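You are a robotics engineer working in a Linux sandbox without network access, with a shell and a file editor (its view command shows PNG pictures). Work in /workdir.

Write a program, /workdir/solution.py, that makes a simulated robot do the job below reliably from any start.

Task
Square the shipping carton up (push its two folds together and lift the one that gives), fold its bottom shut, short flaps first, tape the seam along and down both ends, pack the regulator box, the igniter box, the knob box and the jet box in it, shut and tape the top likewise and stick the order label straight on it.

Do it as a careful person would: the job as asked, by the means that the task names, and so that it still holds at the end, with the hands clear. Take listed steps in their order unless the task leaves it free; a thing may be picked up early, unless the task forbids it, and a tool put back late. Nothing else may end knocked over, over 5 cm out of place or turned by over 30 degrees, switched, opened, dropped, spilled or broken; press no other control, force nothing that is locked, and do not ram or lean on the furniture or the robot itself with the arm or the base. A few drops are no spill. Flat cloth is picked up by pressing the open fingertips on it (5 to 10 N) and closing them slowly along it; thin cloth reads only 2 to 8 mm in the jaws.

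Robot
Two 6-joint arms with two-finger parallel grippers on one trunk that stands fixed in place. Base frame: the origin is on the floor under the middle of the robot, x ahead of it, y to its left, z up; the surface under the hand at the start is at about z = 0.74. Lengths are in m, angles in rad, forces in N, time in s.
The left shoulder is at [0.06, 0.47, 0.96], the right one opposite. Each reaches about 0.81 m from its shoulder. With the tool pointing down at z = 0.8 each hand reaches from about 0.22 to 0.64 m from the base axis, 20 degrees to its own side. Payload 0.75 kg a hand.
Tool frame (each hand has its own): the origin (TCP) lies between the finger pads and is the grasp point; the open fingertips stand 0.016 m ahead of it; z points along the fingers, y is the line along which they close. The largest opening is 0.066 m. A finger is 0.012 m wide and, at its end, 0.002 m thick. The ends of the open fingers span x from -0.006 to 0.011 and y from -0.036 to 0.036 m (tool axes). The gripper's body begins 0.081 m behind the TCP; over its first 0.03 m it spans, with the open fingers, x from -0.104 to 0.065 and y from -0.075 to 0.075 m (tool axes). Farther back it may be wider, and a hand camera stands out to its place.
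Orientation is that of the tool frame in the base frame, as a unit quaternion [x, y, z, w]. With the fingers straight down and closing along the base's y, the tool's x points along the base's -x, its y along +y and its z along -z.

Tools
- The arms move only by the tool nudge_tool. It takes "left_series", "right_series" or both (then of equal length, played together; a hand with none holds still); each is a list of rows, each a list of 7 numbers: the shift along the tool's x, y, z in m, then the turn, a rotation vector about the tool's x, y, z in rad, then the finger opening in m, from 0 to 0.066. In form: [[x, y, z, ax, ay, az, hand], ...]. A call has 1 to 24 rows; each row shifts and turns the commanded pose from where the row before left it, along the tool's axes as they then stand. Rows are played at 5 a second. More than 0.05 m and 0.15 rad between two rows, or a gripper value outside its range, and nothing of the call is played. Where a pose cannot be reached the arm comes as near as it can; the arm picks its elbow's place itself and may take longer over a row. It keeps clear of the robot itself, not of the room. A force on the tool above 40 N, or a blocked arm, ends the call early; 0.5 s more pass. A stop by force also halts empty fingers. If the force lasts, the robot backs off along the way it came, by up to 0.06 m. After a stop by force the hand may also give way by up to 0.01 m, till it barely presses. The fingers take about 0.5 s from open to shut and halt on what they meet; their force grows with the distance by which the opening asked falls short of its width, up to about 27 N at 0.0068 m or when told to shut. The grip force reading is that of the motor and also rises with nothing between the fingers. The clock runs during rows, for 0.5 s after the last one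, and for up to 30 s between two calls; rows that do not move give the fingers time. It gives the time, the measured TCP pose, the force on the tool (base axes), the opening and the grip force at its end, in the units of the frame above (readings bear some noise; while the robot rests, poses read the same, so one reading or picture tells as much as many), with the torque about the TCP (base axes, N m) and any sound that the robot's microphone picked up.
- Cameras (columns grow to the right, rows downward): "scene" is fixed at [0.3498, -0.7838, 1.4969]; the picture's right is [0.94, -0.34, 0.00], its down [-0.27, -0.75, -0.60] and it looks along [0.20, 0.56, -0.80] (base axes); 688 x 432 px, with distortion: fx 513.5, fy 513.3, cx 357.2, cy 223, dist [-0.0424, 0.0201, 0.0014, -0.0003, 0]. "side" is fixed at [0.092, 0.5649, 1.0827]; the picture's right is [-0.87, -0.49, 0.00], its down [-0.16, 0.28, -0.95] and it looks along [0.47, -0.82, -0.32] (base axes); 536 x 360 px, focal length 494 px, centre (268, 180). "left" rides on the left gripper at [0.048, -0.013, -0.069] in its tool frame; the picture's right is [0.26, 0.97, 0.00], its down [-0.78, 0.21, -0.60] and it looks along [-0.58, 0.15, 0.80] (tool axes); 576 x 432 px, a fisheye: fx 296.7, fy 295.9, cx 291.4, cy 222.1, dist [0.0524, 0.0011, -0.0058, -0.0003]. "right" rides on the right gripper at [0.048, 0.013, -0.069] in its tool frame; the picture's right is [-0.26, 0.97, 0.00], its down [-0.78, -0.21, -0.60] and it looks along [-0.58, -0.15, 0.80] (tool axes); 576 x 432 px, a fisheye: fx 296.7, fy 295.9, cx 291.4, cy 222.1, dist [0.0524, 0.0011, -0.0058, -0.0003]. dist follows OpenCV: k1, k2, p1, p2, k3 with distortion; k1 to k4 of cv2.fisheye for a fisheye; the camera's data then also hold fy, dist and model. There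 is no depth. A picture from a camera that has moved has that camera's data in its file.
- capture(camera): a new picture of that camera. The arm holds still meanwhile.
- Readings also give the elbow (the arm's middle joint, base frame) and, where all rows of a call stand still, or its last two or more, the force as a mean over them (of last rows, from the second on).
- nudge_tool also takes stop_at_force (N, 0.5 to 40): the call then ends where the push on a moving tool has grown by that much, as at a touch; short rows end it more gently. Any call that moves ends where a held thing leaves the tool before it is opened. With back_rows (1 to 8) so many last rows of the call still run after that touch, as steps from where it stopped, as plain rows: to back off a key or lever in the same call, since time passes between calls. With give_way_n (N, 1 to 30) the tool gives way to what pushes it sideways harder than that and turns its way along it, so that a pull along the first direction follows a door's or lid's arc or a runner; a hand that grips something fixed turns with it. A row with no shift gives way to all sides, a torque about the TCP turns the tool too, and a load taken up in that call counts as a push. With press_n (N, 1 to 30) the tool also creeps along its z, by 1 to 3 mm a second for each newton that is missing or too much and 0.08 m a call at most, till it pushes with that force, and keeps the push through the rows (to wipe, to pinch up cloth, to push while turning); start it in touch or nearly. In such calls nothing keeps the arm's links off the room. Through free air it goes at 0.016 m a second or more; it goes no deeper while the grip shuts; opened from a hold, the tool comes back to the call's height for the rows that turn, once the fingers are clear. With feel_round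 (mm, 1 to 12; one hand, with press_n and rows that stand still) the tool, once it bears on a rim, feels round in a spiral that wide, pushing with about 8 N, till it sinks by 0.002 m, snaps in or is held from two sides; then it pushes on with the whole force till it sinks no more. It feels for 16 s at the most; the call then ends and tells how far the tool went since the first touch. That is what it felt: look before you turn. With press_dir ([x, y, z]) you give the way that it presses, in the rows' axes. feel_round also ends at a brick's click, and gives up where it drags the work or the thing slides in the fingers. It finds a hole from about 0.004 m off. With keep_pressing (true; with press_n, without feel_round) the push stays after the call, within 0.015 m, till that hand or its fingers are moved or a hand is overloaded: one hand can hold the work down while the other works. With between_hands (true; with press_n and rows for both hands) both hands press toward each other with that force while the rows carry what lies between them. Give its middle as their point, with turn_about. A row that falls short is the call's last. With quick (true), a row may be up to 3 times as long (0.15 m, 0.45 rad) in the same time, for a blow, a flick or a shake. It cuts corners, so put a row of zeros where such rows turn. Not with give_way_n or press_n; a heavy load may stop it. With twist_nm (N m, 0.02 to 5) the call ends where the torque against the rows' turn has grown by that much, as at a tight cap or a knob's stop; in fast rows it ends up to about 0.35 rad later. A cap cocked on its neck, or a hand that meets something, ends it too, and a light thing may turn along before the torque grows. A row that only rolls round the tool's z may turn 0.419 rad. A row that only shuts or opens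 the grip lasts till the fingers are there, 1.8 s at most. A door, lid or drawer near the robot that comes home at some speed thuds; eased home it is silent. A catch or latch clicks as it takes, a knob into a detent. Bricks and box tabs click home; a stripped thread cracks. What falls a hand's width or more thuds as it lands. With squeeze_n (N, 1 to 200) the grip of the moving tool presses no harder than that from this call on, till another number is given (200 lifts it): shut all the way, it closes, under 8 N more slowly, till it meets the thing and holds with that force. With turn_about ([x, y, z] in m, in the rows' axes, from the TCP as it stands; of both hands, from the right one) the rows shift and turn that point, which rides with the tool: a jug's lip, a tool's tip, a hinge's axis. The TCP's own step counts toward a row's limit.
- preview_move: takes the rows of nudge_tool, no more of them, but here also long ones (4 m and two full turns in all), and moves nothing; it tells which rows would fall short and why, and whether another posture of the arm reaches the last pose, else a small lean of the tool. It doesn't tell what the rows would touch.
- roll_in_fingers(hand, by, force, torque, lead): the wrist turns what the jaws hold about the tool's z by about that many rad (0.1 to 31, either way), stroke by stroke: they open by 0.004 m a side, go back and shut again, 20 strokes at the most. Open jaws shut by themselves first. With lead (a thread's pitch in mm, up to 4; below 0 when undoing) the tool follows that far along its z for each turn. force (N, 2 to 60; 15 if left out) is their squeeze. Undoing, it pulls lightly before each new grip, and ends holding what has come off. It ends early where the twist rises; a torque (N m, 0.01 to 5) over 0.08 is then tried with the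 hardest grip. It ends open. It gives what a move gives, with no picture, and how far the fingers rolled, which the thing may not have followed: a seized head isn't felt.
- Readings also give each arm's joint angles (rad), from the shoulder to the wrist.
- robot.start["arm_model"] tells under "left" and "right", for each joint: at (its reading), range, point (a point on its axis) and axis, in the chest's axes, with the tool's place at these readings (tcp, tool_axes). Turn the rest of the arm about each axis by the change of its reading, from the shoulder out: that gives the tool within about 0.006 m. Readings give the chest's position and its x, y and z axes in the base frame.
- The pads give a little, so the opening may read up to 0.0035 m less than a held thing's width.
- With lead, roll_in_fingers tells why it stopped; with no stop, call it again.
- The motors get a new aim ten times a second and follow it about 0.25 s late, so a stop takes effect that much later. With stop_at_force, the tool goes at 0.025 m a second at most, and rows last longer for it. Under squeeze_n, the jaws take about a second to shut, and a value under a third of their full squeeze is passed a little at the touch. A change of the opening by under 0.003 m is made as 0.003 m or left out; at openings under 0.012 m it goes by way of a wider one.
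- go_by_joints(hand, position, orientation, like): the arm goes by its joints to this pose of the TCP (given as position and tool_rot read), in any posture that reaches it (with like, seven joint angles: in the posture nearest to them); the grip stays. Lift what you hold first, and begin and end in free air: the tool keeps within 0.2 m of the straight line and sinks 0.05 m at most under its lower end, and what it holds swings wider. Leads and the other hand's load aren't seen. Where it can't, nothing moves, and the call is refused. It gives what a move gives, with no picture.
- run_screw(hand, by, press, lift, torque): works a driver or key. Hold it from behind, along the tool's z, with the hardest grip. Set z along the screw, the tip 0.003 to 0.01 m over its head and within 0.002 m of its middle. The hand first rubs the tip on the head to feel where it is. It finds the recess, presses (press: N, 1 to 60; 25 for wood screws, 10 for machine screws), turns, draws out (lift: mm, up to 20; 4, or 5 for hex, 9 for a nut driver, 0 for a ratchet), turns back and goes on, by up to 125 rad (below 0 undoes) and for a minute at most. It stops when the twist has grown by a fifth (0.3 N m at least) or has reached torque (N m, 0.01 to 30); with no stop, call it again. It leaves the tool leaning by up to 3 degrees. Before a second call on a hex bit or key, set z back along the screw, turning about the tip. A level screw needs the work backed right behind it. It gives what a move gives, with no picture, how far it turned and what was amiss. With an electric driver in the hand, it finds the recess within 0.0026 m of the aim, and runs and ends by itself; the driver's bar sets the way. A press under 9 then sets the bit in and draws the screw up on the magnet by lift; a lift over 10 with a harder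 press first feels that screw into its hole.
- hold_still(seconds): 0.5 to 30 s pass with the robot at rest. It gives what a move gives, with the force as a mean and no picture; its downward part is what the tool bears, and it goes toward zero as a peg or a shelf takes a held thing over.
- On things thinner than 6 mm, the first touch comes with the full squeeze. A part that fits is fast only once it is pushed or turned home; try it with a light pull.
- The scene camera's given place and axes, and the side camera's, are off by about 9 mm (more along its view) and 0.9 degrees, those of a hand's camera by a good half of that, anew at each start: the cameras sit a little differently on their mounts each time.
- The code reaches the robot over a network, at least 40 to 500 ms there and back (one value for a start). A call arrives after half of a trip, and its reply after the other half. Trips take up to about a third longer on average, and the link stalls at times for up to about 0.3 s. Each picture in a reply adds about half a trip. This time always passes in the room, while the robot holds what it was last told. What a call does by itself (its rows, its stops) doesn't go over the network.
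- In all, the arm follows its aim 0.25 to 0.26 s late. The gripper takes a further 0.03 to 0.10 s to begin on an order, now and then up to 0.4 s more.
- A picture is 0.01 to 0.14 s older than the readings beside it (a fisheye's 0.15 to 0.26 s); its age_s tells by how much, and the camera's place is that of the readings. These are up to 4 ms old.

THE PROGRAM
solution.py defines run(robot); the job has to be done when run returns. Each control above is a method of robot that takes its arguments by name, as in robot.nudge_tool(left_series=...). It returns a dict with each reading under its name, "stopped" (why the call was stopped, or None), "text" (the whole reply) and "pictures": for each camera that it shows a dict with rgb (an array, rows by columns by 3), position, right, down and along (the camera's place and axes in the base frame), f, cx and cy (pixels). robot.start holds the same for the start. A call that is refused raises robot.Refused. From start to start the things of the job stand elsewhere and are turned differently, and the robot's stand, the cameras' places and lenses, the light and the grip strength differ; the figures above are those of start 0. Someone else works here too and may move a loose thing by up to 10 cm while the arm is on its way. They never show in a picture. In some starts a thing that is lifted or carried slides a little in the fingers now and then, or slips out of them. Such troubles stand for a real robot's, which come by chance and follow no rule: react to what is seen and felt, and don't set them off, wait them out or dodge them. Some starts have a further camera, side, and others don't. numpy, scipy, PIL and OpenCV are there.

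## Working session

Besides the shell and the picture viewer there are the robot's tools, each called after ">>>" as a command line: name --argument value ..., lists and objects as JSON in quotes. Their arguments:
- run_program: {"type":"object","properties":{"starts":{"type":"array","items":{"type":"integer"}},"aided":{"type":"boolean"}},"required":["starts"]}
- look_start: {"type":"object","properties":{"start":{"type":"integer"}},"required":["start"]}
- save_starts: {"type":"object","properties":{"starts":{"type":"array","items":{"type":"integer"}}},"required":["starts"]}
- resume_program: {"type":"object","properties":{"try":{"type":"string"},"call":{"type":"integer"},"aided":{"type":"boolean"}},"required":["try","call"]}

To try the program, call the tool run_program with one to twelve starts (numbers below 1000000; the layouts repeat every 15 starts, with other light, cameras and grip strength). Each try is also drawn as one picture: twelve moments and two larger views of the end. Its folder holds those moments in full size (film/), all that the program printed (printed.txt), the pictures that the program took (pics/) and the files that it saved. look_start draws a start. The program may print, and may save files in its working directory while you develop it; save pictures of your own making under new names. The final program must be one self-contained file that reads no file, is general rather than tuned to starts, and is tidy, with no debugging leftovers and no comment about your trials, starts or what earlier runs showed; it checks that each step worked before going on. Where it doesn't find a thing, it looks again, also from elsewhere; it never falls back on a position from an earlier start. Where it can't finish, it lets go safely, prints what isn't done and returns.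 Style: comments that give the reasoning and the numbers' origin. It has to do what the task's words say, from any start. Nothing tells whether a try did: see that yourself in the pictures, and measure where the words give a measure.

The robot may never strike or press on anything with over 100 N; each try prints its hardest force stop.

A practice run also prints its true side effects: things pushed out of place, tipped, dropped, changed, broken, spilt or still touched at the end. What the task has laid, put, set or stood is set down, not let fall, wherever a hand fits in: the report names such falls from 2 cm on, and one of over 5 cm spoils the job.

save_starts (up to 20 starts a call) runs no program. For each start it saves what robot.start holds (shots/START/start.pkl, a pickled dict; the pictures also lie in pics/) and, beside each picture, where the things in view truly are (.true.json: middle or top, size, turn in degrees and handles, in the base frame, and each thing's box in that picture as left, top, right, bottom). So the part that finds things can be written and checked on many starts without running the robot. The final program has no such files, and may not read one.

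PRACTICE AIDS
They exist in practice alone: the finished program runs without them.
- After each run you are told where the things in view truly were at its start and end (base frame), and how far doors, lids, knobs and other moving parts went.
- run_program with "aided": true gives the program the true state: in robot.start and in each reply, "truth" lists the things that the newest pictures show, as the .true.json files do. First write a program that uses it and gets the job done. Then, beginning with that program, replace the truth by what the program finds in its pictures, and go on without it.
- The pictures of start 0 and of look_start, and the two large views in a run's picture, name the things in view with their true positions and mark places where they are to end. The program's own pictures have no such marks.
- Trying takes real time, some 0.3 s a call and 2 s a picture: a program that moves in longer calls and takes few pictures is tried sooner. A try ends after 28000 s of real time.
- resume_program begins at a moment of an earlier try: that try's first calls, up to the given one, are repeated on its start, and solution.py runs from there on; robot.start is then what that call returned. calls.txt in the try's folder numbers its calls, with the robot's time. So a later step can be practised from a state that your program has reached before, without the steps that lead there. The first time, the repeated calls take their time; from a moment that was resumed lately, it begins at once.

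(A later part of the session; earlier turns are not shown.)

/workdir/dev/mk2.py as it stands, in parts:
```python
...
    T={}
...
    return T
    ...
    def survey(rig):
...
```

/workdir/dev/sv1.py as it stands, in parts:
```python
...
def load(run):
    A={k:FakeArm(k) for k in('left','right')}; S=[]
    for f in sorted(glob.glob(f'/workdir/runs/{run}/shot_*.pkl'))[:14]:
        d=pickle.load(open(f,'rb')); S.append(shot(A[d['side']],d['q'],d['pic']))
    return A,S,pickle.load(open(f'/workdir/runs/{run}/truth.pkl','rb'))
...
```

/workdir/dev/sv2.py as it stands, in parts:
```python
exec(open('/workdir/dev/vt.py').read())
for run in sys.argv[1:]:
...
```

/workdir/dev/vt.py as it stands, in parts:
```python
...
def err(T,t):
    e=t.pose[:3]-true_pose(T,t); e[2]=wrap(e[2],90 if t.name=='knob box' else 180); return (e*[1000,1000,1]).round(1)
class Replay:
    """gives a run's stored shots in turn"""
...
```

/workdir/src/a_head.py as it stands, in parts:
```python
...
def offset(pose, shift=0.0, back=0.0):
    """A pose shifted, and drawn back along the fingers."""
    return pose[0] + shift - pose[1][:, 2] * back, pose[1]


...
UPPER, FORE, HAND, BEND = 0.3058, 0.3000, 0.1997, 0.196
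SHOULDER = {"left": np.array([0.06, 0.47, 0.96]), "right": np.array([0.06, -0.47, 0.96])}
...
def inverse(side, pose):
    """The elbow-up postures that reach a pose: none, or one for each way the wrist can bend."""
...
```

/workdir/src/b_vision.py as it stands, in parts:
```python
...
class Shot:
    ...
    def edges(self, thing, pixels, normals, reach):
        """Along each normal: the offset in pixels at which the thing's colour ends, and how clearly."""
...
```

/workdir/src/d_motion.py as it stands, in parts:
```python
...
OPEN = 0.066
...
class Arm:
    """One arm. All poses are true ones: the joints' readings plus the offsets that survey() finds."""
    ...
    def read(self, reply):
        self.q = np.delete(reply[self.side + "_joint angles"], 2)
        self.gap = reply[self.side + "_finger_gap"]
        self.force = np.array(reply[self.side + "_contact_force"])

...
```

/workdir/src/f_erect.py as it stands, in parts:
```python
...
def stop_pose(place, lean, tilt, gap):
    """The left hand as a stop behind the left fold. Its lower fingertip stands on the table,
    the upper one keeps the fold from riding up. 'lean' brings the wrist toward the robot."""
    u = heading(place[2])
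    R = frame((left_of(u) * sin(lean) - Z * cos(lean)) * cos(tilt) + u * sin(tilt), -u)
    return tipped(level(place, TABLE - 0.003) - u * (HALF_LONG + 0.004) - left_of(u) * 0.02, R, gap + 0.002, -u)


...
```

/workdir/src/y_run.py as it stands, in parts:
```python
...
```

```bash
    return [(grip, way) for room, grip, way in found if room > min(0.01, found[0][0] - 0.001)]


def take_box(rig, arm, box, grip):
    """Pick a box up. The last look, from just above it, takes out what the arm's calibration leaves."""
    rig.approach(arm, [(0, way_to(grip, box.pose), None)], OPEN)
    planned = box.pose.copy()
    if not locate([rig.look(arm)], box) or np.linalg.norm(box.pose[:2] - planned[:2]) > 0.02:
        raise Trouble(f"the {box.name} is not where it was")
    box.pose[2] = planned[2] + wrap(box.pose[2] - planned[2], box.symmetry)
    way = way_to(grip, box.pose)
    rig.go({arm: offset(way[1], back=0.025)}, exact=True)
    rig.follow({arm: through([arm.aim] + way[1:], 0.008)})
    rig.jaws({arm: 0})
    width = np.abs(grip[1][:, 1] @ box.size)
    if not -0.006 < arm.gap - width < 0.004:
        raise Trouble(f"the {box.name} was not gripped")
    del rig.things[box.name]
    arm.load = [np.array([[*(grip[1].T @ (np.array([s * (box.size[0] - box.size[1]) / 2, 0, box.size[2] / 2]) - grip[0])), 0.033]
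                          for s in (-1, 1)])]
    rig.follow({arm: through(way[::-1], 0.012)})


def put_box(rig, arm, box, way):
    """Set the held box down at the end of a way and withdraw along it."""
    rig.approach(arm, [(0, way, None)], 0)
    rig.go({arm: way[0]}, exact=True)
    rig.go({arm: way[1]}, 0.012, exact=True)
    rig.go({arm: offset(way[2], -Z * 0.002)}, 0.004, [arm])
    arm.load = []
    rig.state(box.name)  #D
    rig.jaws({arm: min(OPEN, arm.gap + 0.016)})
    rig.follow({arm: through(way[::-1], 0.012)})


def clear_boxes(rig, keep_out):
    """Move each box that lies in the work's way (given as balls), or where it could not be packed from."""
    boxes = [rig.things[name] for name in BOXES]
    carton = Carton(True, station(rig), COURSE, 90, (-22, 0, -22, 0))
    packing = {box: packing_ways(rig, box, carton)[0][0] for box in boxes}
    spots = [np.array([x, y, a]) for x in np.arange(rig.front + 0.03, 0.63, 0.015) for y in np.arange(0, rig.edge - 0.03, 0.015)
             for a in range(0, 360, 30)]

    def fine(box, pose, faces):
        return (clearance(keep_out, box.faces(pose)) > 0
                and usable(rig.left, way_to(packing[box], pose), np.concatenate([faces, carton.faces()]), 0.012))

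    def vacant(box, pose, faces):
        foot = box.rim(pose)[0, :, ::3].reshape(-1, 3)
        return (foot[:, 0].min() > rig.front + 0.005 and foot[:, 1].max() < rig.edge - 0.005
                and clearance(np.pad(foot + Z * 0.01, ((0, 0), (0, 1))), faces) > 0.018)

    def plan(arm, box, good):
        faces = surroundings(rig, box)
        grips = [grip for grip in box_grips(box) if usable(arm, way_to(grip, box.pose), faces, 0.004)]
        for pose in sorted(spots, key=lambda p: np.linalg.norm(p[:2] - box.pose[:2])) if grips else ():
            if good(box, pose) and vacant(box, pose, faces):
                for grip in grips:
                    if usable(arm, way_to(grip, pose), faces):
                        return arm, box, grip, pose

    def parked(box, pose):
        return fine(box, pose, surroundings(rig, box, rig.things["carton"]))

    def handed_over(box, pose):
        return usable(rig.left, way_to(box_grip(box, 0, 15), pose), surroundings(rig, box))

    for _ in range(12):
        waiting = [box for box in boxes if not parked(box, box.pose)]
        if not waiting:
            return
        plans = (plan(arm, box, good) for arm, good in ((rig.left, parked), (rig.right, handed_over)) for box in waiting)
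        arm, box, grip, pose = next(filter(None, plans), [None] * 4)
        if not box:
            break
        log("park", box.name, arm.side, box.pose, "->", pose)  #D
        take_box(rig, arm, box, grip)
        put_box(rig, arm, box, way_to(grip, pose))
        box.pose, rig.things[box.name] = pose.astype(float), box
        locate([rig.look(arm)], box)
        if arm is rig.right:
            rig.rest(arm)
    raise Trouble("the boxes cannot be moved out of the way")


def make_room(rig):
    place, lean = squaring_plan(rig)
    rim = flat_carton(place).rim().reshape(-1, 3)
    keep_out = np.vstack([[[*level(centre, TABLE + 0.02), 0.165] for centre in (PIVOT, station(rig))],
                          np.pad(rim, ((0, 0), (0, 1)), constant_values=0.015),
                          hand_balls(stop_pose(place, lean, 30, OPEN), OPEN) + [0, 0, 0, 0.015],
                          hand_balls(stop_pose(place, lean, 52, 0), 0) + [0, 0, 0, 0.015]])
    clear_boxes(rig, keep_out)


def pack(rig):
    arm, carton = rig.left, rig.things["carton"]
    rig.rest(rig.right)
    for name in PACKING:
        box = rig.things[name]
        faces, ways = surroundings(rig, box), packing_ways(rig, box, carton)
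        for (grip, way), spin in product(ways, range(0, 360, box.symmetry)):
            if usable(arm, way_to(grip, box.pose + [0, 0, spin]), faces, 0.004):
                break
        else:
            raise Trouble(f"the {name} cannot be packed from where it lies")
        box.pose[2] += spin
        take_box(rig, arm, box, grip)
        put_box(rig, arm, box, way)
    examine(rig, carton)


EOF
cat > src/j_label.py <<'EOF'
# ---------------------------------------------------------------- the label

def label_pose(point, course, pitch, side):
    """The left fingertips at a point, one over the other, pointing along a heading and down by 'pitch'."""
    return tipped(point, frame(heading(course) * cos(pitch) - Z * sin(pitch), Z * side))


def stick_label(rig):
    """Pinch the end that sticks out of the feeder, and lay the label beside the seam, parallel to it."""
    carton, label, (left, right) = rig.things["carton"], rig.things["label"], rig.arms
    sight(rig, left, label)
    target, u = carton.at(0, 0.044), -carton.t

    def taking(slant, side):
        a = label.axes[:, 0]
        end = label_pose(label.centre - a * (LABEL_HALF[0] - 0.016) - Z * 0.002, label.pose[2] + slant, 15, side)
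        return [offset(end, Z * 0.08, 0.06), offset(end, -Z * 0.007, 0.05), end, offset(end, Z * 0.03 - a * 0.03), offset(end, Z * 0.13 - a * 0.06)]

    def laying(slant, side):
        # The label droops by 30 degrees, so its far end lands first; the hand then draws it out flat.
        return [label_pose(target - u * back + Z * up, bearing(u) + slant, 22, side)
                for up, back in ((0.11, 0.026), (0.05, 0.026), (0.025, 0.036), (0.008, 0.04))]

    def dab(along, across, up):
        return tipped(target + u * along + carton.v * across + Z * up, frame(-Z + carton.v * 0.5 - u * 0.15, u))

    options = []
    for slant, side in product((0, -15, 15, -30, -45, -60), (1, -1)):
        room = min(clearance(hand_balls(pose, 0.03)[:len(BODY)], rig.faces(label)) for pose in taking(slant, side))
        options.append((abs(slant) / 100 + 100 * max(0, 0.015 - room), taking(slant, side) + laying(slant, side), (slant, side)))
    rig.approach(right, [(0, [dab(0.06, -0.05, 0.14), dab(0.04, 0, 0), dab(-0.05, 0, 0)], None)], 0)
    how = rig.approach(left, options, 0.03)
    log("label", how)  #D
    way = taking(*how)
    rig.go({left: way[1]}, exact=True)
    rig.go({left: way[2]}, 0.008, exact=True)
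    rig.jaws({left: 0})
    rig.follow({left: through(way[2:], 0.006)})
    way = laying(*how)
    rig.go({left: way[0]}, exact=True)
    rig.go({left: way[1]}, 0.01, exact=True)
    rig.follow({left: through(way[1:], 0.005)}, [left])
    rig.go({right: dab(0.04, 0, 0.03)}, exact=True)
    rig.go({right: dab(0.04, 0, -0.015)}, 0.005, [right])
    rig.jaws({left: 0.008})
    away = -heading(bearing(u) + how[0])
    rig.follow({left: through([left.aim] + [offset(left.aim, away * far + Z * up) for far, up in ((0.02, 0), (0.06, 0.01), (0.12, 0.08))], 0.005)})
    for along, across in product((0.04, 0, -0.042), (-0.022, 0.022)):
        rig.follow({right: through([right.aim, offset(right.aim, Z * 0.03), dab(along, across, 0.015), dab(along, across, -0.015)], 0.008)}, [right])
    rig.shift({right: Z * 0.1})
    rig.state()  #D
    rig.rest(*rig.arms)


EOF
cat > src/y_run.py <<'EOF'
# ------------------------------------------------------------------ the job

def shut_bottom(rig):
    fold_short_flaps(rig, 120)
    crease_short_flaps(rig)
    examine(rig, rig.things["carton"])


def open_top(rig):
    splay_long_flaps(rig)
    examine(rig, rig.things["carton"])


def shut_top(rig):
    fold_short_flaps(rig, 100)


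STEPS = [survey, make_room, square_up, stand_up, carry, shut_bottom, fold_long_flaps, tape_seam, turn_over, carry,
         open_top, pack, shut_top, fold_long_flaps, tape_seam, stick_label]


def run(robot):
    rig = Rig(robot)
    first = rig.resume()  #D
    for i, step in enumerate(STEPS):
        if not first <= i <= LAST: continue  #D
        log("STEP", i, step.__name__)  #D
        try:
            step(rig)
        except Trouble as trouble:
            print(f"Not done from '{step.__name__}' on: {trouble}")
            log("TROUBLE", trouble)  #D
            return
        rig.save(i)  #D
RESUME, LAST = None, 99  #D
EOF
python3 - <<'EOF'
p='/workdir/src/d_motion.py'; s=open(p).read()
s=s.replace('''    def rest(self, *arms):''','''    def approach(self, arm, options, gap):
        """Choose among options, go to the first pose with the jaws at 'gap', and return the tag."""
        tag, q = self.choose(arm, options)
        arm.grip = gap
        self.travel(arm, q)
        return tag

    def rest(self, *arms):''')
s=s.replace('''    def keep(self, arm, picture):  #D''','''    def state(self, tag=""):  #D
        t = self.now; c = t.get("carton")  #D
        s = " ".join(f"{''.join(w[0] for w in k.split())}={v['now']:.0f}" for k, v in sorted(t.items()) if "now" in v and abs(v["now"]) > 1.5 and k != "back wall")  #D
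        if c: log("   >>", tag, c["centre"], c["yaw"], c["tilt"], s, *[(t[k]["centre"], t[k]["yaw"], t[k]["tilt"]) for k in t if k == tag])  #D
    def save(self, name):  #D
        things = {k: (t.pose, t.z, getattr(t, "upright", None)) for k, t in self.things.items()}  #D
        rest = {k: v for k, v in self.__dict__.items() if k not in ("robot", "things", "left", "right", "arms")}  #D
        pickle.dump((things, rest, [a.__dict__ for a in self.arms]), open(f"state_{name}.pkl", "wb")); log("SAVED", name, "clock", self.clock)  #D
    def resume(self):  #D
        if not RESUME: return 0  #D
        found = [pickle.load(open(f, "rb")) for run in RESUME[0].split() for f in glob.glob(f"/workdir/runs/{run}*/state_{RESUME[1]}.pkl")]  #D
        things, rest, arms = min(found, key=lambda d: abs(d[1]["clock"] - self.clock) + 10 * np.abs(d[2][0]["q"] - self.left.q).sum() + 10 * np.abs(d[2][1]["q"] - self.right.q).sum())  #D
        if abs(rest["clock"] - self.clock) > 4: raise SystemExit(f"wrong call: clock {self.clock} for {rest['clock']}")  #D
        self.__dict__.update(rest)  #D
        for a, d in zip(self.arms, arms): a.__dict__.update(d)  #D
        self.things = rebuild(things)  #D
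        return RESUME[2] if len(RESUME) > 2 else RESUME[1] + 1  #D
    def keep(self, arm, picture):  #D''')
s=s.replace("things={k: (t.pose, t.z) for k, t in self.things.items()}), open","things={k: (t.pose, t.z, getattr(t, 'upright', None)) for k, t in self.things.items()}), open")
s=s.rstrip('\n')+'''
def rebuild(things):  #D
    out, fresh = {}, {e[0].name: e[0] for e in wanted()}  #D
    for k, (pose, z, upright) in things.items():  #D
        t = fresh[k] if len(pose) == 3 else Thing("carton", "card", lying, pose, detail=20) if len(pose) == 4 else Carton(upright, pose, 0)  #D
        t.pose, t.z, out[k] = np.array(pose), z, t  #D
    return out  #D


'''
open(p,'w').write(s)

p='/workdir/src/c_models.py'; s=open(p).read()
s=s.replace('''        colour, self.size = BOXES[name]
''','''        colour, self.size = BOXES[name]
        self.symmetry = 90 if self.size[0] == self.size[1] else 180
''')
open(p,'w').write(s)

p='/workdir/src/e_survey.py'; s=open(p).read()
s=s.replace('''find the things and calibrate the arms on them.
    Returns the table's front edge (x) and left edge (y)."""''','''find the things and calibrate the arms on them."""''')
s=s.replace("            return table_edges(shots)\n","            rig.front, rig.edge = table_edges(shots)\n            log('edges', rig.front, rig.edge)  #D\n            return\n")
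s=s.rstrip('\n')+'''


def examine(rig, carton, angles=None):
    """Look at the opened carton from both sides and bring its pose up to date. 'angles' are guesses of its walls' angle."""
    middle = carton.faces().mean((0, 1))
    shots = [rig.view(arm, middle + [-0.1, 0.24 * arm.sign, 0.27], middle) for arm in rig.arms]
    start = carton.pose.copy()
    for angle in angles or start[3:4]:
        carton.pose = start.copy()
        carton.pose[3] = angle
        if locate(shots, carton):
            rig.state("truth")  #D
            return shots
    raise Trouble("the carton is not as it should be")


'''
open(p,'w').write(s)
EOF
dev/build; cat > dev/mk2.py <<'EOF'
"""kinematic dry run of the whole job on the true layouts"""
import sys,json,glob,os,time,numpy as np
sys.path.insert(0,'/workdir/dev'); from mock import Mock
os.chdir('/tmp'); EDGE={0:(0.305,0.265),1:(0.255,0.465),4:(0.305,0.4),8:(0.305,0.4),11:(0.255,0.265),13:(0.255,0.265)}
if os.path.exists('/workdir/dev/edges.json'): EDGE={int(k):v for k,v in json.load(open('/workdir/dev/edges.json')).items()}
def layout(n):
    T={}
    for f in glob.glob(f'/workdir/shots/{n}/**/*.true.json',recursive=True):
        d=json.load(open(f)); d=d if isinstance(d,list) else d.get('things',d)
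        for t in d: T[t['name'].replace('shipping carton ','').replace('shipping ','')]=t
    return T
def dry(n,last=99,verb=''):
    g={}; exec(compile(open('/workdir/solution.py').read(),'solution.py','exec'),g); T=layout(n); g['Shot']=lambda *a:None; out=[]
    def log(*a):
        s=' '.join(map(str,a)); out.append(s)
        if verb and __import__('re').search(verb,s): print('  ',s[:150])
    g['log']=log; g['Rig'].keep=g['Rig'].save=lambda *a:None
    def survey(rig):
        for e in g['wanted']():
            t=e[0]; k={'label':'order label','tape gun':'red tape gun'}.get(t.name,t.name); v=T[k]
            t.pose=np.array([*v['centre'][:2],g['wrap'](v['yaw']+(90 if 'box' in k or 'label' in k else 0),180 if 'label' in k else 360)]); rig.things[t.name]=t
        rig.front,rig.edge=EDGE.get(n,(0.255,0.35)); rig.rest(*rig.arms)
    g['STEPS'][0]=survey; g['locate']=lambda *a,**k:True; g['LAST']=last
    d0=g['drag']
    def drag(rig,p,s): d0(rig,p,s); rig.things['carton'].pose[:2]+=s[:2]
    g['drag']=drag; j0=g['Rig'].jaws; t0=g['take_box']
    def take(rig,arm,box,grip):
        def jaws(s,gaps): j0(s,gaps); arm.gap=abs(grip[1][:,1]@box.size)
        g['Rig'].jaws=jaws; t0(rig,arm,box,grip); g['Rig'].jaws=j0
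    g['take_box']=take
    exec(open('/workdir/dev/mkhook.py').read(),g) if os.path.exists('/workdir/dev/mkhook.py') else 0
    m=Mock(g); c=time.time(); g['run'](m); print('layout',n,'clock',round(m.t),'cpu',round(time.time()-c),'tight:',[l.split(']')[-1].strip() for l in out if l.startswith('travel') and float(l.split()[-1])<-0.002])
if __name__=='__main__':
    for n in eval(sys.argv[1]): dry(n,int(sys.argv[2]),sys.argv[3] if len(sys.argv)>3 else '')
EOF
python3 dev/mk2.py '[8]' 99 'STEP|park|squar|label|NO CH|travel.*-0\.'
```

```text
   STEP 0 surveyTraceback (most recent call last):
  File "/workdir/dev/mk2.py", line 34, in <module>
    for n in eval(sys.argv[1]): dry(n,int(sys.argv[2]),sys.argv[3] if len(sys.argv)>3 else '')
                                ~~~^^^^^^^^^^^^^^^^^^^^^^^^^^^^^^^^^^^^^^^^^^^^^^^^^^^^^^^^^^^
  File "/workdir/dev/mk2.py", line 32, in dry
    m=Mock(g); c=time.time(); g['run'](m); print('layout',n,'clock',round(m.t),'cpu',round(time.time()-c),'tight:',[l.split(']')[-1].strip() for l in out if l.startswith('travel') and float(l.split()[-1])<-0.002])
                              ~~~~~~~~^^^
  File "solution.py", line 1658, in run
    step(rig)
    ~~~~^^^^^
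  File "/workdir/dev/mk2.py", line 20, in survey
    t=e[0]; k={'label':'order label','tape gun':'red tape gun'}.get(t.name,t.name); v=T[k]
                                                                                      ~^^^
KeyError: 'red tape gun'
```

```bash
cd /workdir; cat > dev/cfg <<'EOF'
#!/bin/bash
# cfg RESUME LAST [extra files]
cd /workdir; echo "RESUME, LAST = $1, $2  #D" > /tmp/cfg.py; shift; shift; dev/build /tmp/cfg.py "$@"
EOF
chmod +x dev/cfg; dev/cfg None 0
```

```text
(no output)
```

>>> run_program --starts '[8,9,10,11,12,13,14]' --aided true

```text
start 8: the program ran to its end; ended at 91 s after 47 calls; force stops 0; side effects: none; picture: runs/062_start8/film.png
truly, at the start (base frame, m): shipping carton middle [0.439, -0.166, 0.742], turned -84.0 degrees; regulator box middle [0.401, 0.112, 0.759], turned -75.0 degrees; shipping carton inside top [0.395, -0.171, 0.828], turned -84.0 degrees; igniter box middle [0.501, 0.209, 0.755], turned 177.0 degrees; knob box middle [0.501, 0.091, 0.759], turned -97.0 degrees; jet box middle [0.434, 0.291, 0.753], turned -87.0 degrees; order label middle [0.668, 0.168, 0.815], turned -108.0 degrees; shipping carton left wall middle [0.436, -0.132, 0.749], turned to 2.0 degrees (shut 90.0, open 0.0); shipping carton left bottom flap middle [0.346, -0.14, 0.749], turned to 0.0 degrees (shut 90.0, open 0.0); shipping carton front bottom flap middle [0.346, -0.176, 0.742], turned to 0.0 degrees (shut 90.0, open 0.0); shipping carton left top flap middle [0.525, -0.123, 0.749], turned to 0.0 degrees (shut 90.0, open 0.0); shipping carton back wall middle [0.456, -0.336, 0.752], turned to 178.0 degrees (shut 90.0, open 0.0); shipping carton front top flap middle [0.532, -0.157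, 0.742], turned to 0.0 degrees (shut 90.0, open 0.0); shipping carton back bottom flap middle [0.363, -0.345, 0.752], turned to 0.0 degrees (shut 90.0, open 0.0); shipping carton right wall middle [0.459, -0.371, 0.745], turned to 2.0 degrees (shut 90.0, open 0.0); shipping carton right bottom flap middle [0.37, -0.379, 0.745], turned to -0.0 degrees (shut 90.0, open 0.0)
truly, at the end (base frame, m): shipping carton middle [0.439, -0.166, 0.742], turned -84.0 degrees; regulator box middle [0.401, 0.112, 0.759], turned -75.0 degrees; shipping carton inside top [0.395, -0.171, 0.828], turned -84.0 degrees; igniter box middle [0.501, 0.209, 0.755], turned 177.0 degrees; knob box middle [0.501, 0.091, 0.759], turned -97.0 degrees; jet box middle [0.434, 0.291, 0.753], turned -87.0 degrees; order label middle [0.668, 0.168, 0.815], turned -108.0 degrees; rack post middle [0.539, 0.493, 0.806], turned -90.0 degrees; brass thumb nut middle [0.354, 0.493, 0.761], turned -90.0 degrees; rack post middle [0.539, 0.443, 0.806], turned -90.0 degrees; brass thumb nut middle [0.41, 0.493, 0.761], turned -90.0 degrees; brass thumb nut middle [0.466, 0.493, 0.761], turned -90.0 degrees
truly, parts that move: shipping carton left wall turns from 90 (shut) to 0 (open) degrees: 2 at the start, 2 to 2 on the way, 2 at the end; shipping carton left bottom flap turns from 90 (shut) to 0 (open) degrees: 0 at the start, 0 to 0 on the way, 0 at the end; shipping carton front bottom flap turns from 90 (shut) to 0 (open) degrees: 0 at the start, 0 to 0 on the way, 0 at the end; shipping carton left top flap turns from 90 (shut) to 0 (open) degrees: 0 at the start, 0 to 0 on the way, 0 at the end; shipping carton back wall turns from 90 (shut) to 0 (open) degrees: 178 at the start, 178 to 178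 on the way, 178 at the end; shipping carton front top flap turns from 90 (shut) to 0 (open) degrees: 0 at the start, 0 to 0 on the way, 0 at the end; shipping carton back bottom flap turns from 90 (shut) to 0 (open) degrees: 0 at the start, 0 to 0 on the way, 0 at the end; shipping carton right wall turns from 90 (shut) to 0 (open) degrees: 2 at the start, 2 to 2 on the way, 2 at the end

start 9: the program ran to its end; ended at 102 s after 47 calls; force stops 0; side effects: none; picture: runs/062_start9/film.png
truly, at the start (base frame, m): shipping carton middle [0.454, -0.134, 0.742], turned -90.0 degrees; regulator box middle [0.346, 0.039, 0.759], turned -180.0 degrees; shipping carton inside top [0.409, -0.134, 0.828], turned -90.0 degrees; igniter box middle [0.525, 0.033, 0.755], turned -83.0 degrees; knob box middle [0.381, 0.23, 0.759], turned 145.0 degrees; jet box middle [0.473, 0.181, 0.753], turned -9.0 degrees; order label middle [0.574, 0.142, 0.815], turned -90.0 degrees; shipping carton left bottom flap middle [0.364, -0.098, 0.749], turned to 0.0 degrees (shut 90.0, open 0.0); shipping carton front bottom flap middle [0.36, -0.134, 0.742], turned to 0.0 degrees (shut 90.0, open 0.0); shipping carton left wall middle [0.454, -0.098, 0.749], turned to 2.0 degrees (shut 90.0, open 0.0); shipping carton back bottom flap middle [0.36, -0.303, 0.752], turned to 0.0 degrees (shut 90.0, open 0.0); shipping carton back wall middle [0.454, -0.303, 0.752], turned to 178.0 degrees (shut 90.0, open 0.0); shipping carton right bottom flap middle [0.364, -0.339, 0.745], turned to -0.0 degrees (shut 90.0, open 0.0); shipping carton left top flap middle [0.544, -0.098, 0.749], turned to 0.0 degrees (shut 90.0, open 0.0); shipping carton front top flap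 middle [0.548, -0.134, 0.742], turned to 0.0 degrees (shut 90.0, open 0.0); shipping carton right wall middle [0.454, -0.339, 0.745], turned to 2.0 degrees (shut 90.0, open 0.0)
truly, at the end (base frame, m): shipping carton middle [0.454, -0.134, 0.742], turned -90.0 degrees; regulator box middle [0.346, 0.039, 0.759], turned -180.0 degrees; shipping carton inside top [0.409, -0.134, 0.828], turned -90.0 degrees; igniter box middle [0.525, 0.033, 0.755], turned -83.0 degrees; knob box middle [0.381, 0.23, 0.759], turned 145.0 degrees; jet box middle [0.473, 0.181, 0.753], turned -9.0 degrees; order label middle [0.574, 0.142, 0.815], turned -90.0 degrees; rack post middle [0.489, 0.493, 0.806], turned -90.0 degrees; rack post middle [0.489, 0.443, 0.806], turned -90.0 degrees; brass thumb nut middle [0.36, 0.493, 0.761], turned -90.0 degrees; brass thumb nut middle [0.416, 0.493, 0.761], turned -90.0 degrees; brass thumb nut middle [0.304, 0.493, 0.761], turned -90.0 degrees; red tape gun middle [0.473, -0.56, 0.769], turned 10.0 degrees
truly, parts that move: shipping carton left bottom flap turns from 90 (shut) to 0 (open) degrees: 0 at the start, 0 to 0 on the way, 0 at the end; shipping carton front bottom flap turns from 90 (shut) to 0 (open) degrees: 0 at the start, 0 to 0 on the way, 0 at the end; shipping carton left wall turns from 90 (shut) to 0 (open) degrees: 2 at the start, 2 to 2 on the way, 2 at the end; shipping carton back bottom flap turns from 90 (shut) to 0 (open) degrees: 0 at the start, 0 to 0 on the way, 0 at the end; shipping carton back wall turns from 90 (shut) to 0 (open) degrees: 178 at the start, 178 to 178 on the way, 178 at the end; shipping carton right bottom flap turns from 90 (shut) to 0 (open) degrees: -0 at the start, -0 to -0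 on the way, -0 at the end; shipping carton left top flap turns from 90 (shut) to 0 (open) degrees: 0 at the start, 0 to 0 on the way, 0 at the end; shipping carton front top flap turns from 90 (shut) to 0 (open) degrees: 0 at the start, 0 to 0 on the way, 0 at the end

start 10: the program ran to its end; ended at 98 s after 47 calls; force stops 0; side effects: none; picture: runs/062_start10/film.png
truly, at the start (base frame, m): shipping carton middle [0.448, -0.143, 0.742], turned -92.0 degrees; regulator box middle [0.369, 0.103, 0.759], turned -36.0 degrees; shipping carton inside top [0.403, -0.141, 0.828], turned -92.0 degrees; igniter box middle [0.41, 0.286, 0.755], turned -32.0 degrees; knob box middle [0.475, 0.046, 0.759], turned 136.0 degrees; jet box middle [0.562, 0.074, 0.753], turned 86.0 degrees; order label middle [0.537, 0.233, 0.815], turned -107.0 degrees; shipping carton left bottom flap middle [0.359, -0.105, 0.749], turned to 0.0 degrees (shut 90.0, open 0.0); shipping carton left wall middle [0.449, -0.108, 0.749], turned to 2.0 degrees (shut 90.0, open 0.0); shipping carton front bottom flap middle [0.354, -0.14, 0.742], turned to 0.0 degrees (shut 90.0, open 0.0); shipping carton left top flap middle [0.539, -0.111, 0.749], turned to 0.0 degrees (shut 90.0, open 0.0); shipping carton front top flap middle [0.542, -0.146, 0.742], turned to 0.0 degrees (shut 90.0, open 0.0); shipping carton back wall middle [0.442, -0.313, 0.752], turned to 178.0 degrees (shut 90.0, open 0.0); shipping carton back bottom flap middle [0.348, -0.309, 0.752], turned to 0.0 degrees (shut 90.0, open 0.0); label feeder middle [0.562, 0.226, 0.777], turned -107.0 degrees; shipping carton right bottom flap middle [0.351, -0.345, 0.745], turned to -0.0 degrees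 (shut 90.0, open 0.0)
truly, at the end (base frame, m): shipping carton middle [0.448, -0.143, 0.742], turned -92.0 degrees; regulator box middle [0.369, 0.103, 0.759], turned -36.0 degrees; shipping carton inside top [0.403, -0.141, 0.828], turned -92.0 degrees; igniter box middle [0.41, 0.286, 0.755], turned -32.0 degrees; knob box middle [0.475, 0.046, 0.759], turned 136.0 degrees; jet box middle [0.562, 0.074, 0.753], turned 86.0 degrees; order label middle [0.537, 0.233, 0.815], turned -107.0 degrees; rack post middle [0.489, 0.493, 0.806], turned -90.0 degrees; rack post middle [0.489, 0.443, 0.806], turned -90.0 degrees; brass thumb nut middle [0.36, 0.493, 0.761], turned -90.0 degrees; brass thumb nut middle [0.416, 0.493, 0.761], turned -90.0 degrees; brass thumb nut middle [0.304, 0.493, 0.761], turned -90.0 degrees; red tape gun middle [0.474, -0.508, 0.769], turned 0.0 degrees
truly, parts that move: shipping carton left bottom flap turns from 90 (shut) to 0 (open) degrees: 0 at the start, 0 to 0 on the way, 0 at the end; shipping carton left wall turns from 90 (shut) to 0 (open) degrees: 2 at the start, 2 to 2 on the way, 2 at the end; shipping carton front bottom flap turns from 90 (shut) to 0 (open) degrees: 0 at the start, 0 to 0 on the way, 0 at the end; shipping carton left top flap turns from 90 (shut) to 0 (open) degrees: 0 at the start, 0 to 0 on the way, 0 at the end; shipping carton front top flap turns from 90 (shut) to 0 (open) degrees: 0 at the start, 0 to 0 on the way, 0 at the end; shipping carton back wall turns from 90 (shut) to 0 (open) degrees: 178 at the start, 178 to 178 on the way, 178 at the end; shipping carton back bottom flap turns from 90 (shut) to 0 (open) degrees: 0 at the start, 0 to 0 on the way, 0 at the end; shipping carton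 right bottom flap turns from 90 (shut) to 0 (open) degrees: -0 at the start, -0 to -0 on the way, -0 at the end

start 11: the program ran to its end; ended at 104 s after 47 calls; force stops 0; side effects: none; picture: runs/062_start11/film.png
truly, at the start (base frame, m): shipping carton middle [0.419, -0.263, 0.742], turned -84.0 degrees; regulator box middle [0.398, -0.045, 0.759], turned 137.0 degrees; shipping carton inside top [0.374, -0.267, 0.828], turned -84.0 degrees; igniter box middle [0.47, 0.119, 0.755], turned -91.0 degrees; knob box middle [0.497, -0.049, 0.759], turned 96.0 degrees; jet box middle [0.335, 0.115, 0.753], turned -176.0 degrees; order label middle [0.574, 0.042, 0.815], turned -90.0 degrees; label feeder middle [0.6, 0.041, 0.777], turned -90.0 degrees; shipping carton left bottom flap middle [0.326, -0.237, 0.749], turned to 0.0 degrees (shut 90.0, open 0.0); shipping carton left wall middle [0.415, -0.228, 0.749], turned to 2.0 degrees (shut 90.0, open 0.0); shipping carton front bottom flap middle [0.325, -0.272, 0.742], turned to 0.0 degrees (shut 90.0, open 0.0); rack post middle [0.489, 0.343, 0.806], turned -90.0 degrees; shipping carton left top flap middle [0.505, -0.219, 0.749], turned to 0.0 degrees (shut 90.0, open 0.0); shipping carton front top flap middle [0.512, -0.254, 0.742], turned to 0.0 degrees (shut 90.0, open 0.0); parts board middle [0.399, 0.369, 0.753], turned -90.0 degrees; shipping carton back bottom flap middle [0.342, -0.441, 0.752], turned to 0.0 degrees (shut 90.0, open 0.0)
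truly, at the end (base frame, m): shipping carton middle [0.419, -0.263, 0.742], turned -84.0 degrees; regulator box middle [0.398, -0.045, 0.759], turned 137.0 degrees; shipping carton inside top [0.374, -0.267, 0.828], turned -84.0 degrees; igniter box middle [0.47, 0.119, 0.755], turned -91.0 degrees; knob box middle [0.497, -0.049, 0.759], turned 96.0 degrees; jet box middle [0.335, 0.115, 0.753], turned -176.0 degrees; order label middle [0.574, 0.042, 0.815], turned -90.0 degrees; rack post middle [0.489, 0.393, 0.806], turned -90.0 degrees; rack post middle [0.489, 0.343, 0.806], turned -90.0 degrees; short burner tube middle [0.39, 0.524, 0.749], turned -90.0 degrees; short burner tube middle [0.39, 0.464, 0.749], turned -89.0 degrees
truly, parts that move: shipping carton left bottom flap turns from 90 (shut) to 0 (open) degrees: 0 at the start, 0 to 0 on the way, 0 at the end; shipping carton left wall turns from 90 (shut) to 0 (open) degrees: 2 at the start, 2 to 2 on the way, 2 at the end; shipping carton front bottom flap turns from 90 (shut) to 0 (open) degrees: 0 at the start, 0 to 0 on the way, 0 at the end; shipping carton left top flap turns from 90 (shut) to 0 (open) degrees: 0 at the start, 0 to 0 on the way, 0 at the end; shipping carton front top flap turns from 90 (shut) to 0 (open) degrees: 0 at the start, 0 to 0 on the way, 0 at the end; shipping carton back bottom flap turns from 90 (shut) to 0 (open) degrees: 0 at the start, 0 to 0 on the way, 0 at the end; shipping carton back wall turns from 90 (shut) to 0 (open) degrees: 178 at the start, 178 to 178 on the way, 178 at the end; shipping carton right bottom flap turns from 90 (shut) to 0 (open) degrees: -0 at the start, -0 to -0 on the way, -0 at the end

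start 12: the program ran to its end; ended at 103 s after 47 calls; force stops 0; side effects: none; picture: runs/062_start12/film.png
truly, at the start (base frame, m): shipping carton middle [0.383, -0.103, 0.742], turned -81.0 degrees; regulator box middle [0.384, 0.077, 0.759], turned -101.0 degrees; shipping carton inside top [0.339, -0.11, 0.828], turned -81.0 degrees; igniter box middle [0.414, 0.276, 0.755], turned -82.0 degrees; knob box middle [0.55, 0.029, 0.759], turned 5.0 degrees; jet box middle [0.409, 0.191, 0.753], turned -116.0 degrees; order label middle [0.572, 0.134, 0.815], turned -88.0 degrees; shipping carton left wall middle [0.377, -0.068, 0.749], turned to 2.0 degrees (shut 90.0, open 0.0); shipping carton left bottom flap middle [0.289, -0.082, 0.749], turned to 0.0 degrees (shut 90.0, open 0.0); shipping carton front bottom flap middle [0.29, -0.118, 0.742], turned to 0.0 degrees (shut 90.0, open 0.0); shipping carton left top flap middle [0.466, -0.054, 0.749], turned to 0.0 degrees (shut 90.0, open 0.0); shipping carton front top flap middle [0.476, -0.088, 0.742], turned to 0.0 degrees (shut 90.0, open 0.0); shipping carton back wall middle [0.41, -0.27, 0.752], turned to 178.0 degrees (shut 90.0, open 0.0); shipping carton back bottom flap middle [0.318, -0.285, 0.752], turned to 0.0 degrees (shut 90.0, open 0.0); shipping carton back top flap middle [0.503, -0.255, 0.752], turned to 0.0 degrees (shut 90.0, open 0.0); label feeder middle [0.598, 0.135, 0.777], turned -88.0 degrees
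truly, at the end (base frame, m): shipping carton middle [0.383, -0.103, 0.742], turned -81.0 degrees; regulator box middle [0.384, 0.077, 0.759], turned -101.0 degrees; shipping carton inside top [0.339, -0.11, 0.828], turned -81.0 degrees; igniter box middle [0.414, 0.276, 0.755], turned -82.0 degrees; knob box middle [0.55, 0.029, 0.759], turned 5.0 degrees; jet box middle [0.409, 0.191, 0.753], turned -116.0 degrees; order label middle [0.572, 0.134, 0.815], turned -88.0 degrees; rack post middle [0.489, 0.493, 0.806], turned -90.0 degrees; rack post middle [0.489, 0.443, 0.806], turned -90.0 degrees; brass thumb nut middle [0.36, 0.493, 0.761], turned -90.0 degrees; brass thumb nut middle [0.416, 0.493, 0.761], turned -90.0 degrees; brass thumb nut middle [0.304, 0.493, 0.761], turned -90.0 degrees
truly, parts that move: shipping carton left wall turns from 90 (shut) to 0 (open) degrees: 2 at the start, 2 to 2 on the way, 2 at the end; shipping carton left bottom flap turns from 90 (shut) to 0 (open) degrees: 0 at the start, 0 to 0 on the way, 0 at the end; shipping carton front bottom flap turns from 90 (shut) to 0 (open) degrees: 0 at the start, 0 to 0 on the way, 0 at the end; shipping carton left top flap turns from 90 (shut) to 0 (open) degrees: 0 at the start, 0 to 0 on the way, 0 at the end; shipping carton front top flap turns from 90 (shut) to 0 (open) degrees: 0 at the start, 0 to 0 on the way, 0 at the end; shipping carton back wall turns from 90 (shut) to 0 (open) degrees: 178 at the start, 178 to 178 on the way, 178 at the end; shipping carton back bottom flap turns from 90 (shut) to 0 (open) degrees: 0 at the start, 0 to 0 on the way, 0 at the end; shipping carton back top flap turns from 90 (shut) to 0 (open) degrees: 0 at the start, 0 to 0 on the way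, 0 at the end

start 13: the program ran to its end; ended at 101 s after 47 calls; force stops 0; side effects: none; picture: runs/062_start13/film.png
truly, at the start (base frame, m): shipping carton middle [0.497, -0.247, 0.742], turned -107.0 degrees; regulator box middle [0.402, -0.04, 0.759], turned -92.0 degrees; shipping carton inside top [0.454, -0.234, 0.828], turned -107.0 degrees; igniter box middle [0.379, 0.078, 0.755], turned 89.0 degrees; knob box middle [0.462, 0.196, 0.759], turned 114.0 degrees; jet box middle [0.562, 0.179, 0.753], turned 103.0 degrees; order label middle [0.575, 0.039, 0.815], turned -98.0 degrees; shipping carton back bottom flap middle [0.359, -0.383, 0.752], turned to 0.0 degrees (shut 90.0, open 0.0); shipping carton front bottom flap middle [0.407, -0.22, 0.742], turned to 0.0 degrees (shut 90.0, open 0.0); shipping carton back wall middle [0.449, -0.41, 0.752], turned to 178.0 degrees (shut 90.0, open 0.0); shipping carton left bottom flap middle [0.421, -0.188, 0.749], turned to 0.0 degrees (shut 90.0, open 0.0); shipping carton right bottom flap middle [0.353, -0.418, 0.745], turned to -0.0 degrees (shut 90.0, open 0.0); shipping carton left wall middle [0.507, -0.213, 0.749], turned to 2.0 degrees (shut 90.0, open 0.0); shipping carton right wall middle [0.439, -0.444, 0.745], turned to 2.0 degrees (shut 90.0, open 0.0); label feeder middle [0.6, 0.036, 0.777], turned -98.0 degrees; rack post middle [0.489, 0.343, 0.806], turned -90.0 degrees
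truly, at the end (base frame, m): shipping carton middle [0.497, -0.247, 0.742], turned -107.0 degrees; regulator box middle [0.402, -0.04, 0.759], turned -92.0 degrees; shipping carton inside top [0.454, -0.234, 0.828], turned -107.0 degrees; igniter box middle [0.379, 0.078, 0.755], turned 89.0 degrees; knob box middle [0.462, 0.196, 0.759], turned 114.0 degrees; jet box middle [0.562, 0.179, 0.753], turned 103.0 degrees; order label middle [0.575, 0.039, 0.815], turned -98.0 degrees; rack post middle [0.489, 0.393, 0.806], turned -90.0 degrees; rack post middle [0.489, 0.343, 0.806], turned -90.0 degrees; brass thumb nut middle [0.36, 0.393, 0.761], turned -90.0 degrees; short burner tube middle [0.39, 0.524, 0.749], turned -90.0 degrees
truly, parts that move: shipping carton back bottom flap turns from 90 (shut) to 0 (open) degrees: 0 at the start, 0 to 0 on the way, 0 at the end; shipping carton front bottom flap turns from 90 (shut) to 0 (open) degrees: 0 at the start, 0 to 0 on the way, 0 at the end; shipping carton back wall turns from 90 (shut) to 0 (open) degrees: 178 at the start, 178 to 178 on the way, 178 at the end; shipping carton left bottom flap turns from 90 (shut) to 0 (open) degrees: 0 at the start, 0 to 0 on the way, 0 at the end; shipping carton right bottom flap turns from 90 (shut) to 0 (open) degrees: -0 at the start, -0 to -0 on the way, -0 at the end; shipping carton left wall turns from 90 (shut) to 0 (open) degrees: 2 at the start, 2 to 2 on the way, 2 at the end; shipping carton right wall turns from 90 (shut) to 0 (open) degrees: 2 at the start, 2 to 2 on the way, 2 at the end; shipping carton back top flap turns from 90 (shut) to 0 (open) degrees: 0 at the start, 0 to 0 on the way, 0 at the end

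start 14: the program ran to its end; ended at 101 s after 47 calls; force stops 0; side effects: none; picture: runs/062_start14/film.png
truly, at the start (base frame, m): shipping carton middle [0.428, -0.145, 0.742], turned -71.0 degrees; regulator box middle [0.356, 0.224, 0.759], turned 67.0 degrees; shipping carton inside top [0.386, -0.159, 0.828], turned -71.0 degrees; igniter box middle [0.318, 0.096, 0.755], turned 166.0 degrees; knob box middle [0.45, 0.053, 0.759], turned -161.0 degrees; jet box middle [0.475, 0.161, 0.753], turned -37.0 degrees; order label middle [0.576, 0.143, 0.815], turned -98.0 degrees; shipping carton front bottom flap middle [0.339, -0.175, 0.742], turned to 0.0 degrees (shut 90.0, open 0.0); shipping carton left bottom flap middle [0.331, -0.14, 0.749], turned to 0.0 degrees (shut 90.0, open 0.0); shipping carton back bottom flap middle [0.394, -0.336, 0.752], turned to 0.0 degrees (shut 90.0, open 0.0); shipping carton left wall middle [0.417, -0.112, 0.749], turned to 2.0 degrees (shut 90.0, open 0.0); shipping carton back wall middle [0.483, -0.306, 0.752], turned to 178.0 degrees (shut 90.0, open 0.0); shipping carton right bottom flap middle [0.409, -0.368, 0.745], turned to -0.0 degrees (shut 90.0, open 0.0); shipping carton front top flap middle [0.517, -0.115, 0.742], turned to 0.0 degrees (shut 90.0, open 0.0); shipping carton left top flap middle [0.502, -0.083, 0.749], turned to 0.0 degrees (shut 90.0, open 0.0); shipping carton back top flap middle [0.571, -0.275, 0.752], turned to 0.0 degrees (shut 90.0, open 0.0)
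truly, at the end (base frame, m): shipping carton middle [0.428, -0.145, 0.742], turned -71.0 degrees; regulator box middle [0.356, 0.224, 0.759], turned 67.0 degrees; shipping carton inside top [0.386, -0.159, 0.828], turned -71.0 degrees; igniter box middle [0.318, 0.096, 0.755], turned 166.0 degrees; knob box middle [0.45, 0.053, 0.759], turned -161.0 degrees; jet box middle [0.475, 0.161, 0.753], turned -37.0 degrees; order label middle [0.576, 0.143, 0.815], turned -98.0 degrees; rack post middle [0.489, 0.493, 0.806], turned -90.0 degrees; rack post middle [0.489, 0.443, 0.806], turned -90.0 degrees; brass thumb nut middle [0.36, 0.493, 0.761], turned -90.0 degrees; brass thumb nut middle [0.416, 0.493, 0.761], turned -90.0 degrees; brass thumb nut middle [0.304, 0.493, 0.761], turned -90.0 degrees
truly, parts that move: shipping carton front bottom flap turns from 90 (shut) to 0 (open) degrees: 0 at the start, 0 to 0 on the way, 0 at the end; shipping carton left bottom flap turns from 90 (shut) to 0 (open) degrees: 0 at the start, 0 to 0 on the way, 0 at the end; shipping carton back bottom flap turns from 90 (shut) to 0 (open) degrees: 0 at the start, 0 to 0 on the way, 0 at the end; shipping carton left wall turns from 90 (shut) to 0 (open) degrees: 2 at the start, 2 to 2 on the way, 2 at the end; shipping carton back wall turns from 90 (shut) to 0 (open) degrees: 178 at the start, 178 to 178 on the way, 178 at the end; shipping carton right bottom flap turns from 90 (shut) to 0 (open) degrees: -0 at the start, -0 to -0 on the way, -0 at the end; shipping carton front top flap turns from 90 (shut) to 0 (open) degrees: 0 at the start, 0 to 0 on the way, 0 at the end; shipping carton left top flap turns from 90 (shut) to 0 (open) degrees: 0 at the start, 0 to 0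 on the way, 0 at the end
```

```bash
cd /workdir; for s in 8 9 10 11 12 13 14; do RUN=062_start$s dev/lg 'edges|TROUB' | tr '\n' ' '; done; echo; cat > /tmp/a.py <<'EOF'
exec(open('/workdir/dev/vt.py').read())
E={};TT={}
for n in range(15):
    if n<8:
        r=Replay(f'061_start{n}'); survey(r); E[n]=(r.front,r.edge); T=r.T; th=r.things
    else:
        th,rest,_=pickle.load(open(f'/workdir/runs/062_start{n}/state_0.pkl','rb')); T=rest['truth']; E[n]=(rest['front'],rest['edge']); th=rebuild(th)
    TT[n]=T; print(n,np.round(E[n],3),T['red tape gun']['centre'][:2],T['red tape gun']['yaw'],*([f'{k[:3]}{err(T,t)}'.replace('  ',' ') for k,t in th.items() if k in('carton','tape gun','label','jet box')] if n>7 else []))
json.dump(E,open('/workdir/dev/edges.json','w')); pickle.dump(TT,open('/workdir/dev/truths.pk','wb'))
EOF
python3 /tmp/a.py
python3 - <<'EOF'
p='/workdir/dev/mk2.py'; s=open(p).read()
a=s.index('def layout'); b=s.index('def dry')
s=s[:a]+"def layout(n): return __import__('pickle').load(open('/workdir/dev/truths.pk','rb'))[n]\n"+s[b:]
open(p,'w').write(s)
EOF
python3 dev/mk2.py '[8]' 99 'STEP|park|squar|label|NO CH|travel.*-0\.0[0-9]*$'
```

```text
edges 0.316 0.36800000000000016 edges 0.25599999999999995 0.36800000000000016 edges 0.25599999999999995 0.36800000000000016 edges 0.26399999999999996 0.26800000000000007 edges 0.25999999999999995 0.36800000000000016 edges 0.25599999999999995 0.2760000000000001 edges 0.25999999999999995 0.36400000000000016 
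0 [0.304 0.264] [0.621, -0.69] 28.0
1 [0.264 0.468] [0.528, -0.421] 20.0
2 [0.256 0.316] [0.473, -0.61] 10.0
3 [0.256 0.368] [0.473, -0.56] 10.0
4 [0.316 0.368] [0.523, -0.56] 10.0
5 [0.248 0.316] [0.473, -0.61] 10.0
6 [0.264 0.364] [0.541, -0.524] 7.0
7 [0.264 0.416] [0.473, -0.51] 10.0
8 [0.316 0.368] [0.61, -0.595] 18.0 car[ 2.5 -1.5 -0.3] lab[ 0.1 -2.9 0.2] tap[3.5 1.5 0.3] jet[ 2.5 -2.5 -0.4]
9 [0.256 0.368] [0.473, -0.56] 10.0 car[-4.9 -2. -0.3] lab[-3.4 -5.3 -0.5] tap[-4.5 -1.6 0.2] jet[-2.3 -4.1 -0.4]
10 [0.256 0.368] [0.474, -0.508] 0.0 car[-6.7 -0.2 0.1] tap[-6. -2. -0.] jet[-6.6 -2.1 -0.4] lab[-5.2 -2.1 -0.5]
11 [0.264 0.268] [0.473, -0.66] 10.0 car[-0.6 1.6 -0.2] lab[-2. -0.1 0.1] tap[ 1.2 1.8 -0. ] jet[-0.9 -0.6 -0.6]
12 [0.26  0.368] [0.483, -0.569] -8.0 car[-6.6 0.1 0.1] lab[-7.7 -2.3 -0.1] tap[-9.1 1.3 -0.1] jet[-6. -1.7 -0.4]
13 [0.256 0.276] [0.476, -0.621] -11.0 lab[-6.7 6.9 0.6] car[-4.3 8.3 1.2] tap[1.1 7.4 0.5] jet[-7.  6.8 -0.2]
14 [0.26  0.364] [0.489, -0.504] 18.0 car[-5.7 -2.4 -0.2] tap[-4.5 -1.3 0.4] jet[-6.1 -4.6 -0.4] lab[-6.1 -5. -0.1]
   STEP 0 survey
   STEP 1 make_room
   park regulator box left [ 0.401  0.112 15.   ] -> [0.376 0.18  0.   ]
   park knob box left [ 0.501  0.091 -7.   ] -> [  0.556   0.135 330.   ]
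   STEP 2 square_up
   squaring at [  0.439  -0.166 -84.   ] 24 from [  0.439  -0.166 -84.   ]
   NO CHAIN [('left', array([ 1.01 ,  0.861,  1.453, -0.352,  0.083,  1.313]), array([ 0.397, -0.053,  0.76 ]), array([ 0.397, -0.049,  0.759]))]
Not done from 'square_up' on: a hand cannot follow its path
layout 8 clock 97 cpu 3 tight: []
```

```bash
cd /workdir; cat > /tmp/a.py <<'EOF'
exec(open('/workdir/dev/vt.py').read())
L=Arm('left')
for place in ([0.439,-0.166,-84],[0.40,-0.05,-91],[0.42,-0.263,-84],[0.38,-0.2,-90],[0.43,-0.145,-71],[0.43,-0.22,-107]):
  for lean in (-12,0,12,24):
    print(place,lean,[ (np.round(np.linalg.norm(offset(p,back=HAND)[0]-SHOULDER['left']),3),[q[3:].round(1).tolist() for q in inverse('left',p) if q[4]>0]) for p in (stop_pose(np.array(place),lean,30,OPEN),stop_pose(np.array(place),lean,52,0))])
EOF
python3 /tmp/a.py | sed 's/np.float64//g'
```

```text
[0.439, -0.166, -84] -12 [((0.576), [[0.6, 1.0, 0.7]]), ((0.503), [[1.5, 0.7, -0.2]])]
[0.439, -0.166, -84] 0 [((0.553), [[0.4, 0.7, 0.7]]), ((0.486), [[1.7, 0.5, -0.6]])]
[0.439, -0.166, -84] 12 [((0.532), [[0.2, 0.5, 0.9]]), ((0.47), [[2.1, 0.4, -1.1]])]
[0.439, -0.166, -84] 24 [((0.515), [[-0.4, 0.3, 1.4]]), ((0.458), [[2.6, 0.4, -1.7]])]
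[0.4, -0.05, -91] -12 [((0.485), [[0.8, 0.8, 0.2]]), ((0.43), [[1.5, 0.8, -0.6]])]
[0.4, -0.05, -91] 0 [((0.454), [[0.8, 0.6, 0.1]]), ((0.406), [[1.7, 0.7, -0.9]])]
[0.4, -0.05, -91] 12 [((0.424), [[0.9, 0.3, -0.0]]), ((0.385), [[2.0, 0.7, -1.3]])]
[0.4, -0.05, -91] 24 [((0.399), [[2.5, 0.1, -1.7]]), ((0.367), [[2.3, 0.7, -1.8]])]
[0.42, -0.263, -84] -12 [((0.641), []), ((0.562), [[1.2, 0.6, 0.2]])]
[0.42, -0.263, -84] 0 [((0.622), []), ((0.548), [[1.3, 0.4, -0.0]])]
[0.42, -0.263, -84] 12 [((0.606), []), ((0.536), [[1.6, 0.2, -0.4]])]
[0.42, -0.263, -84] 24 [((0.593), []), ((0.526), [[2.5, 0.1, -1.5]])]
[0.38, -0.2, -90] -12 [((0.58), [[0.6, 1.0, 0.7]]), ((0.508), [[1.4, 0.7, -0.2]])]
[0.38, -0.2, -90] 0 [((0.556), [[0.4, 0.7, 0.7]]), ((0.49), [[1.6, 0.5, -0.5]])]
[0.38, -0.2, -90] 12 [((0.534), [[0.2, 0.5, 0.9]]), ((0.474), [[2.0, 0.4, -1.0]])]
[0.38, -0.2, -90] 24 [((0.517), [[-0.4, 0.3, 1.3]]), ((0.461), [[2.5, 0.4, -1.7]])]
[0.43, -0.145, -71] -12 [((0.529), [[0.6, 0.6, 0.9]]), ((0.447), [[2.1, 0.5, -0.6]])]
[0.43, -0.145, -71] 0 [((0.516), [[0.3, 0.5, 1.1]]), ((0.438), [[2.4, 0.4, -1.1]])]
[0.43, -0.145, -71] 12 [((0.508), [[-0.2, 0.4, 1.5]]), ((0.431), [[3.0, 0.4, -1.7]])]
[0.43, -0.145, -71] 24 [((0.503), [[-0.8, 0.4, 2.0]]), ((0.428), [[-2.9, 0.4, -2.2]])]
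[0.43, -0.22, -107] -12 [((0.676), []), ((0.627), [])]
[0.43, -0.22, -107] 0 [((0.64), []), ((0.601), [])]
[0.43, -0.22, -107] 12 [((0.605), []), ((0.577), [])]
[0.43, -0.22, -107] 24 [((0.573), [[0.3, 0.6, 0.3]]), ((0.555), [[1.3, 0.6, -0.7]])]
```

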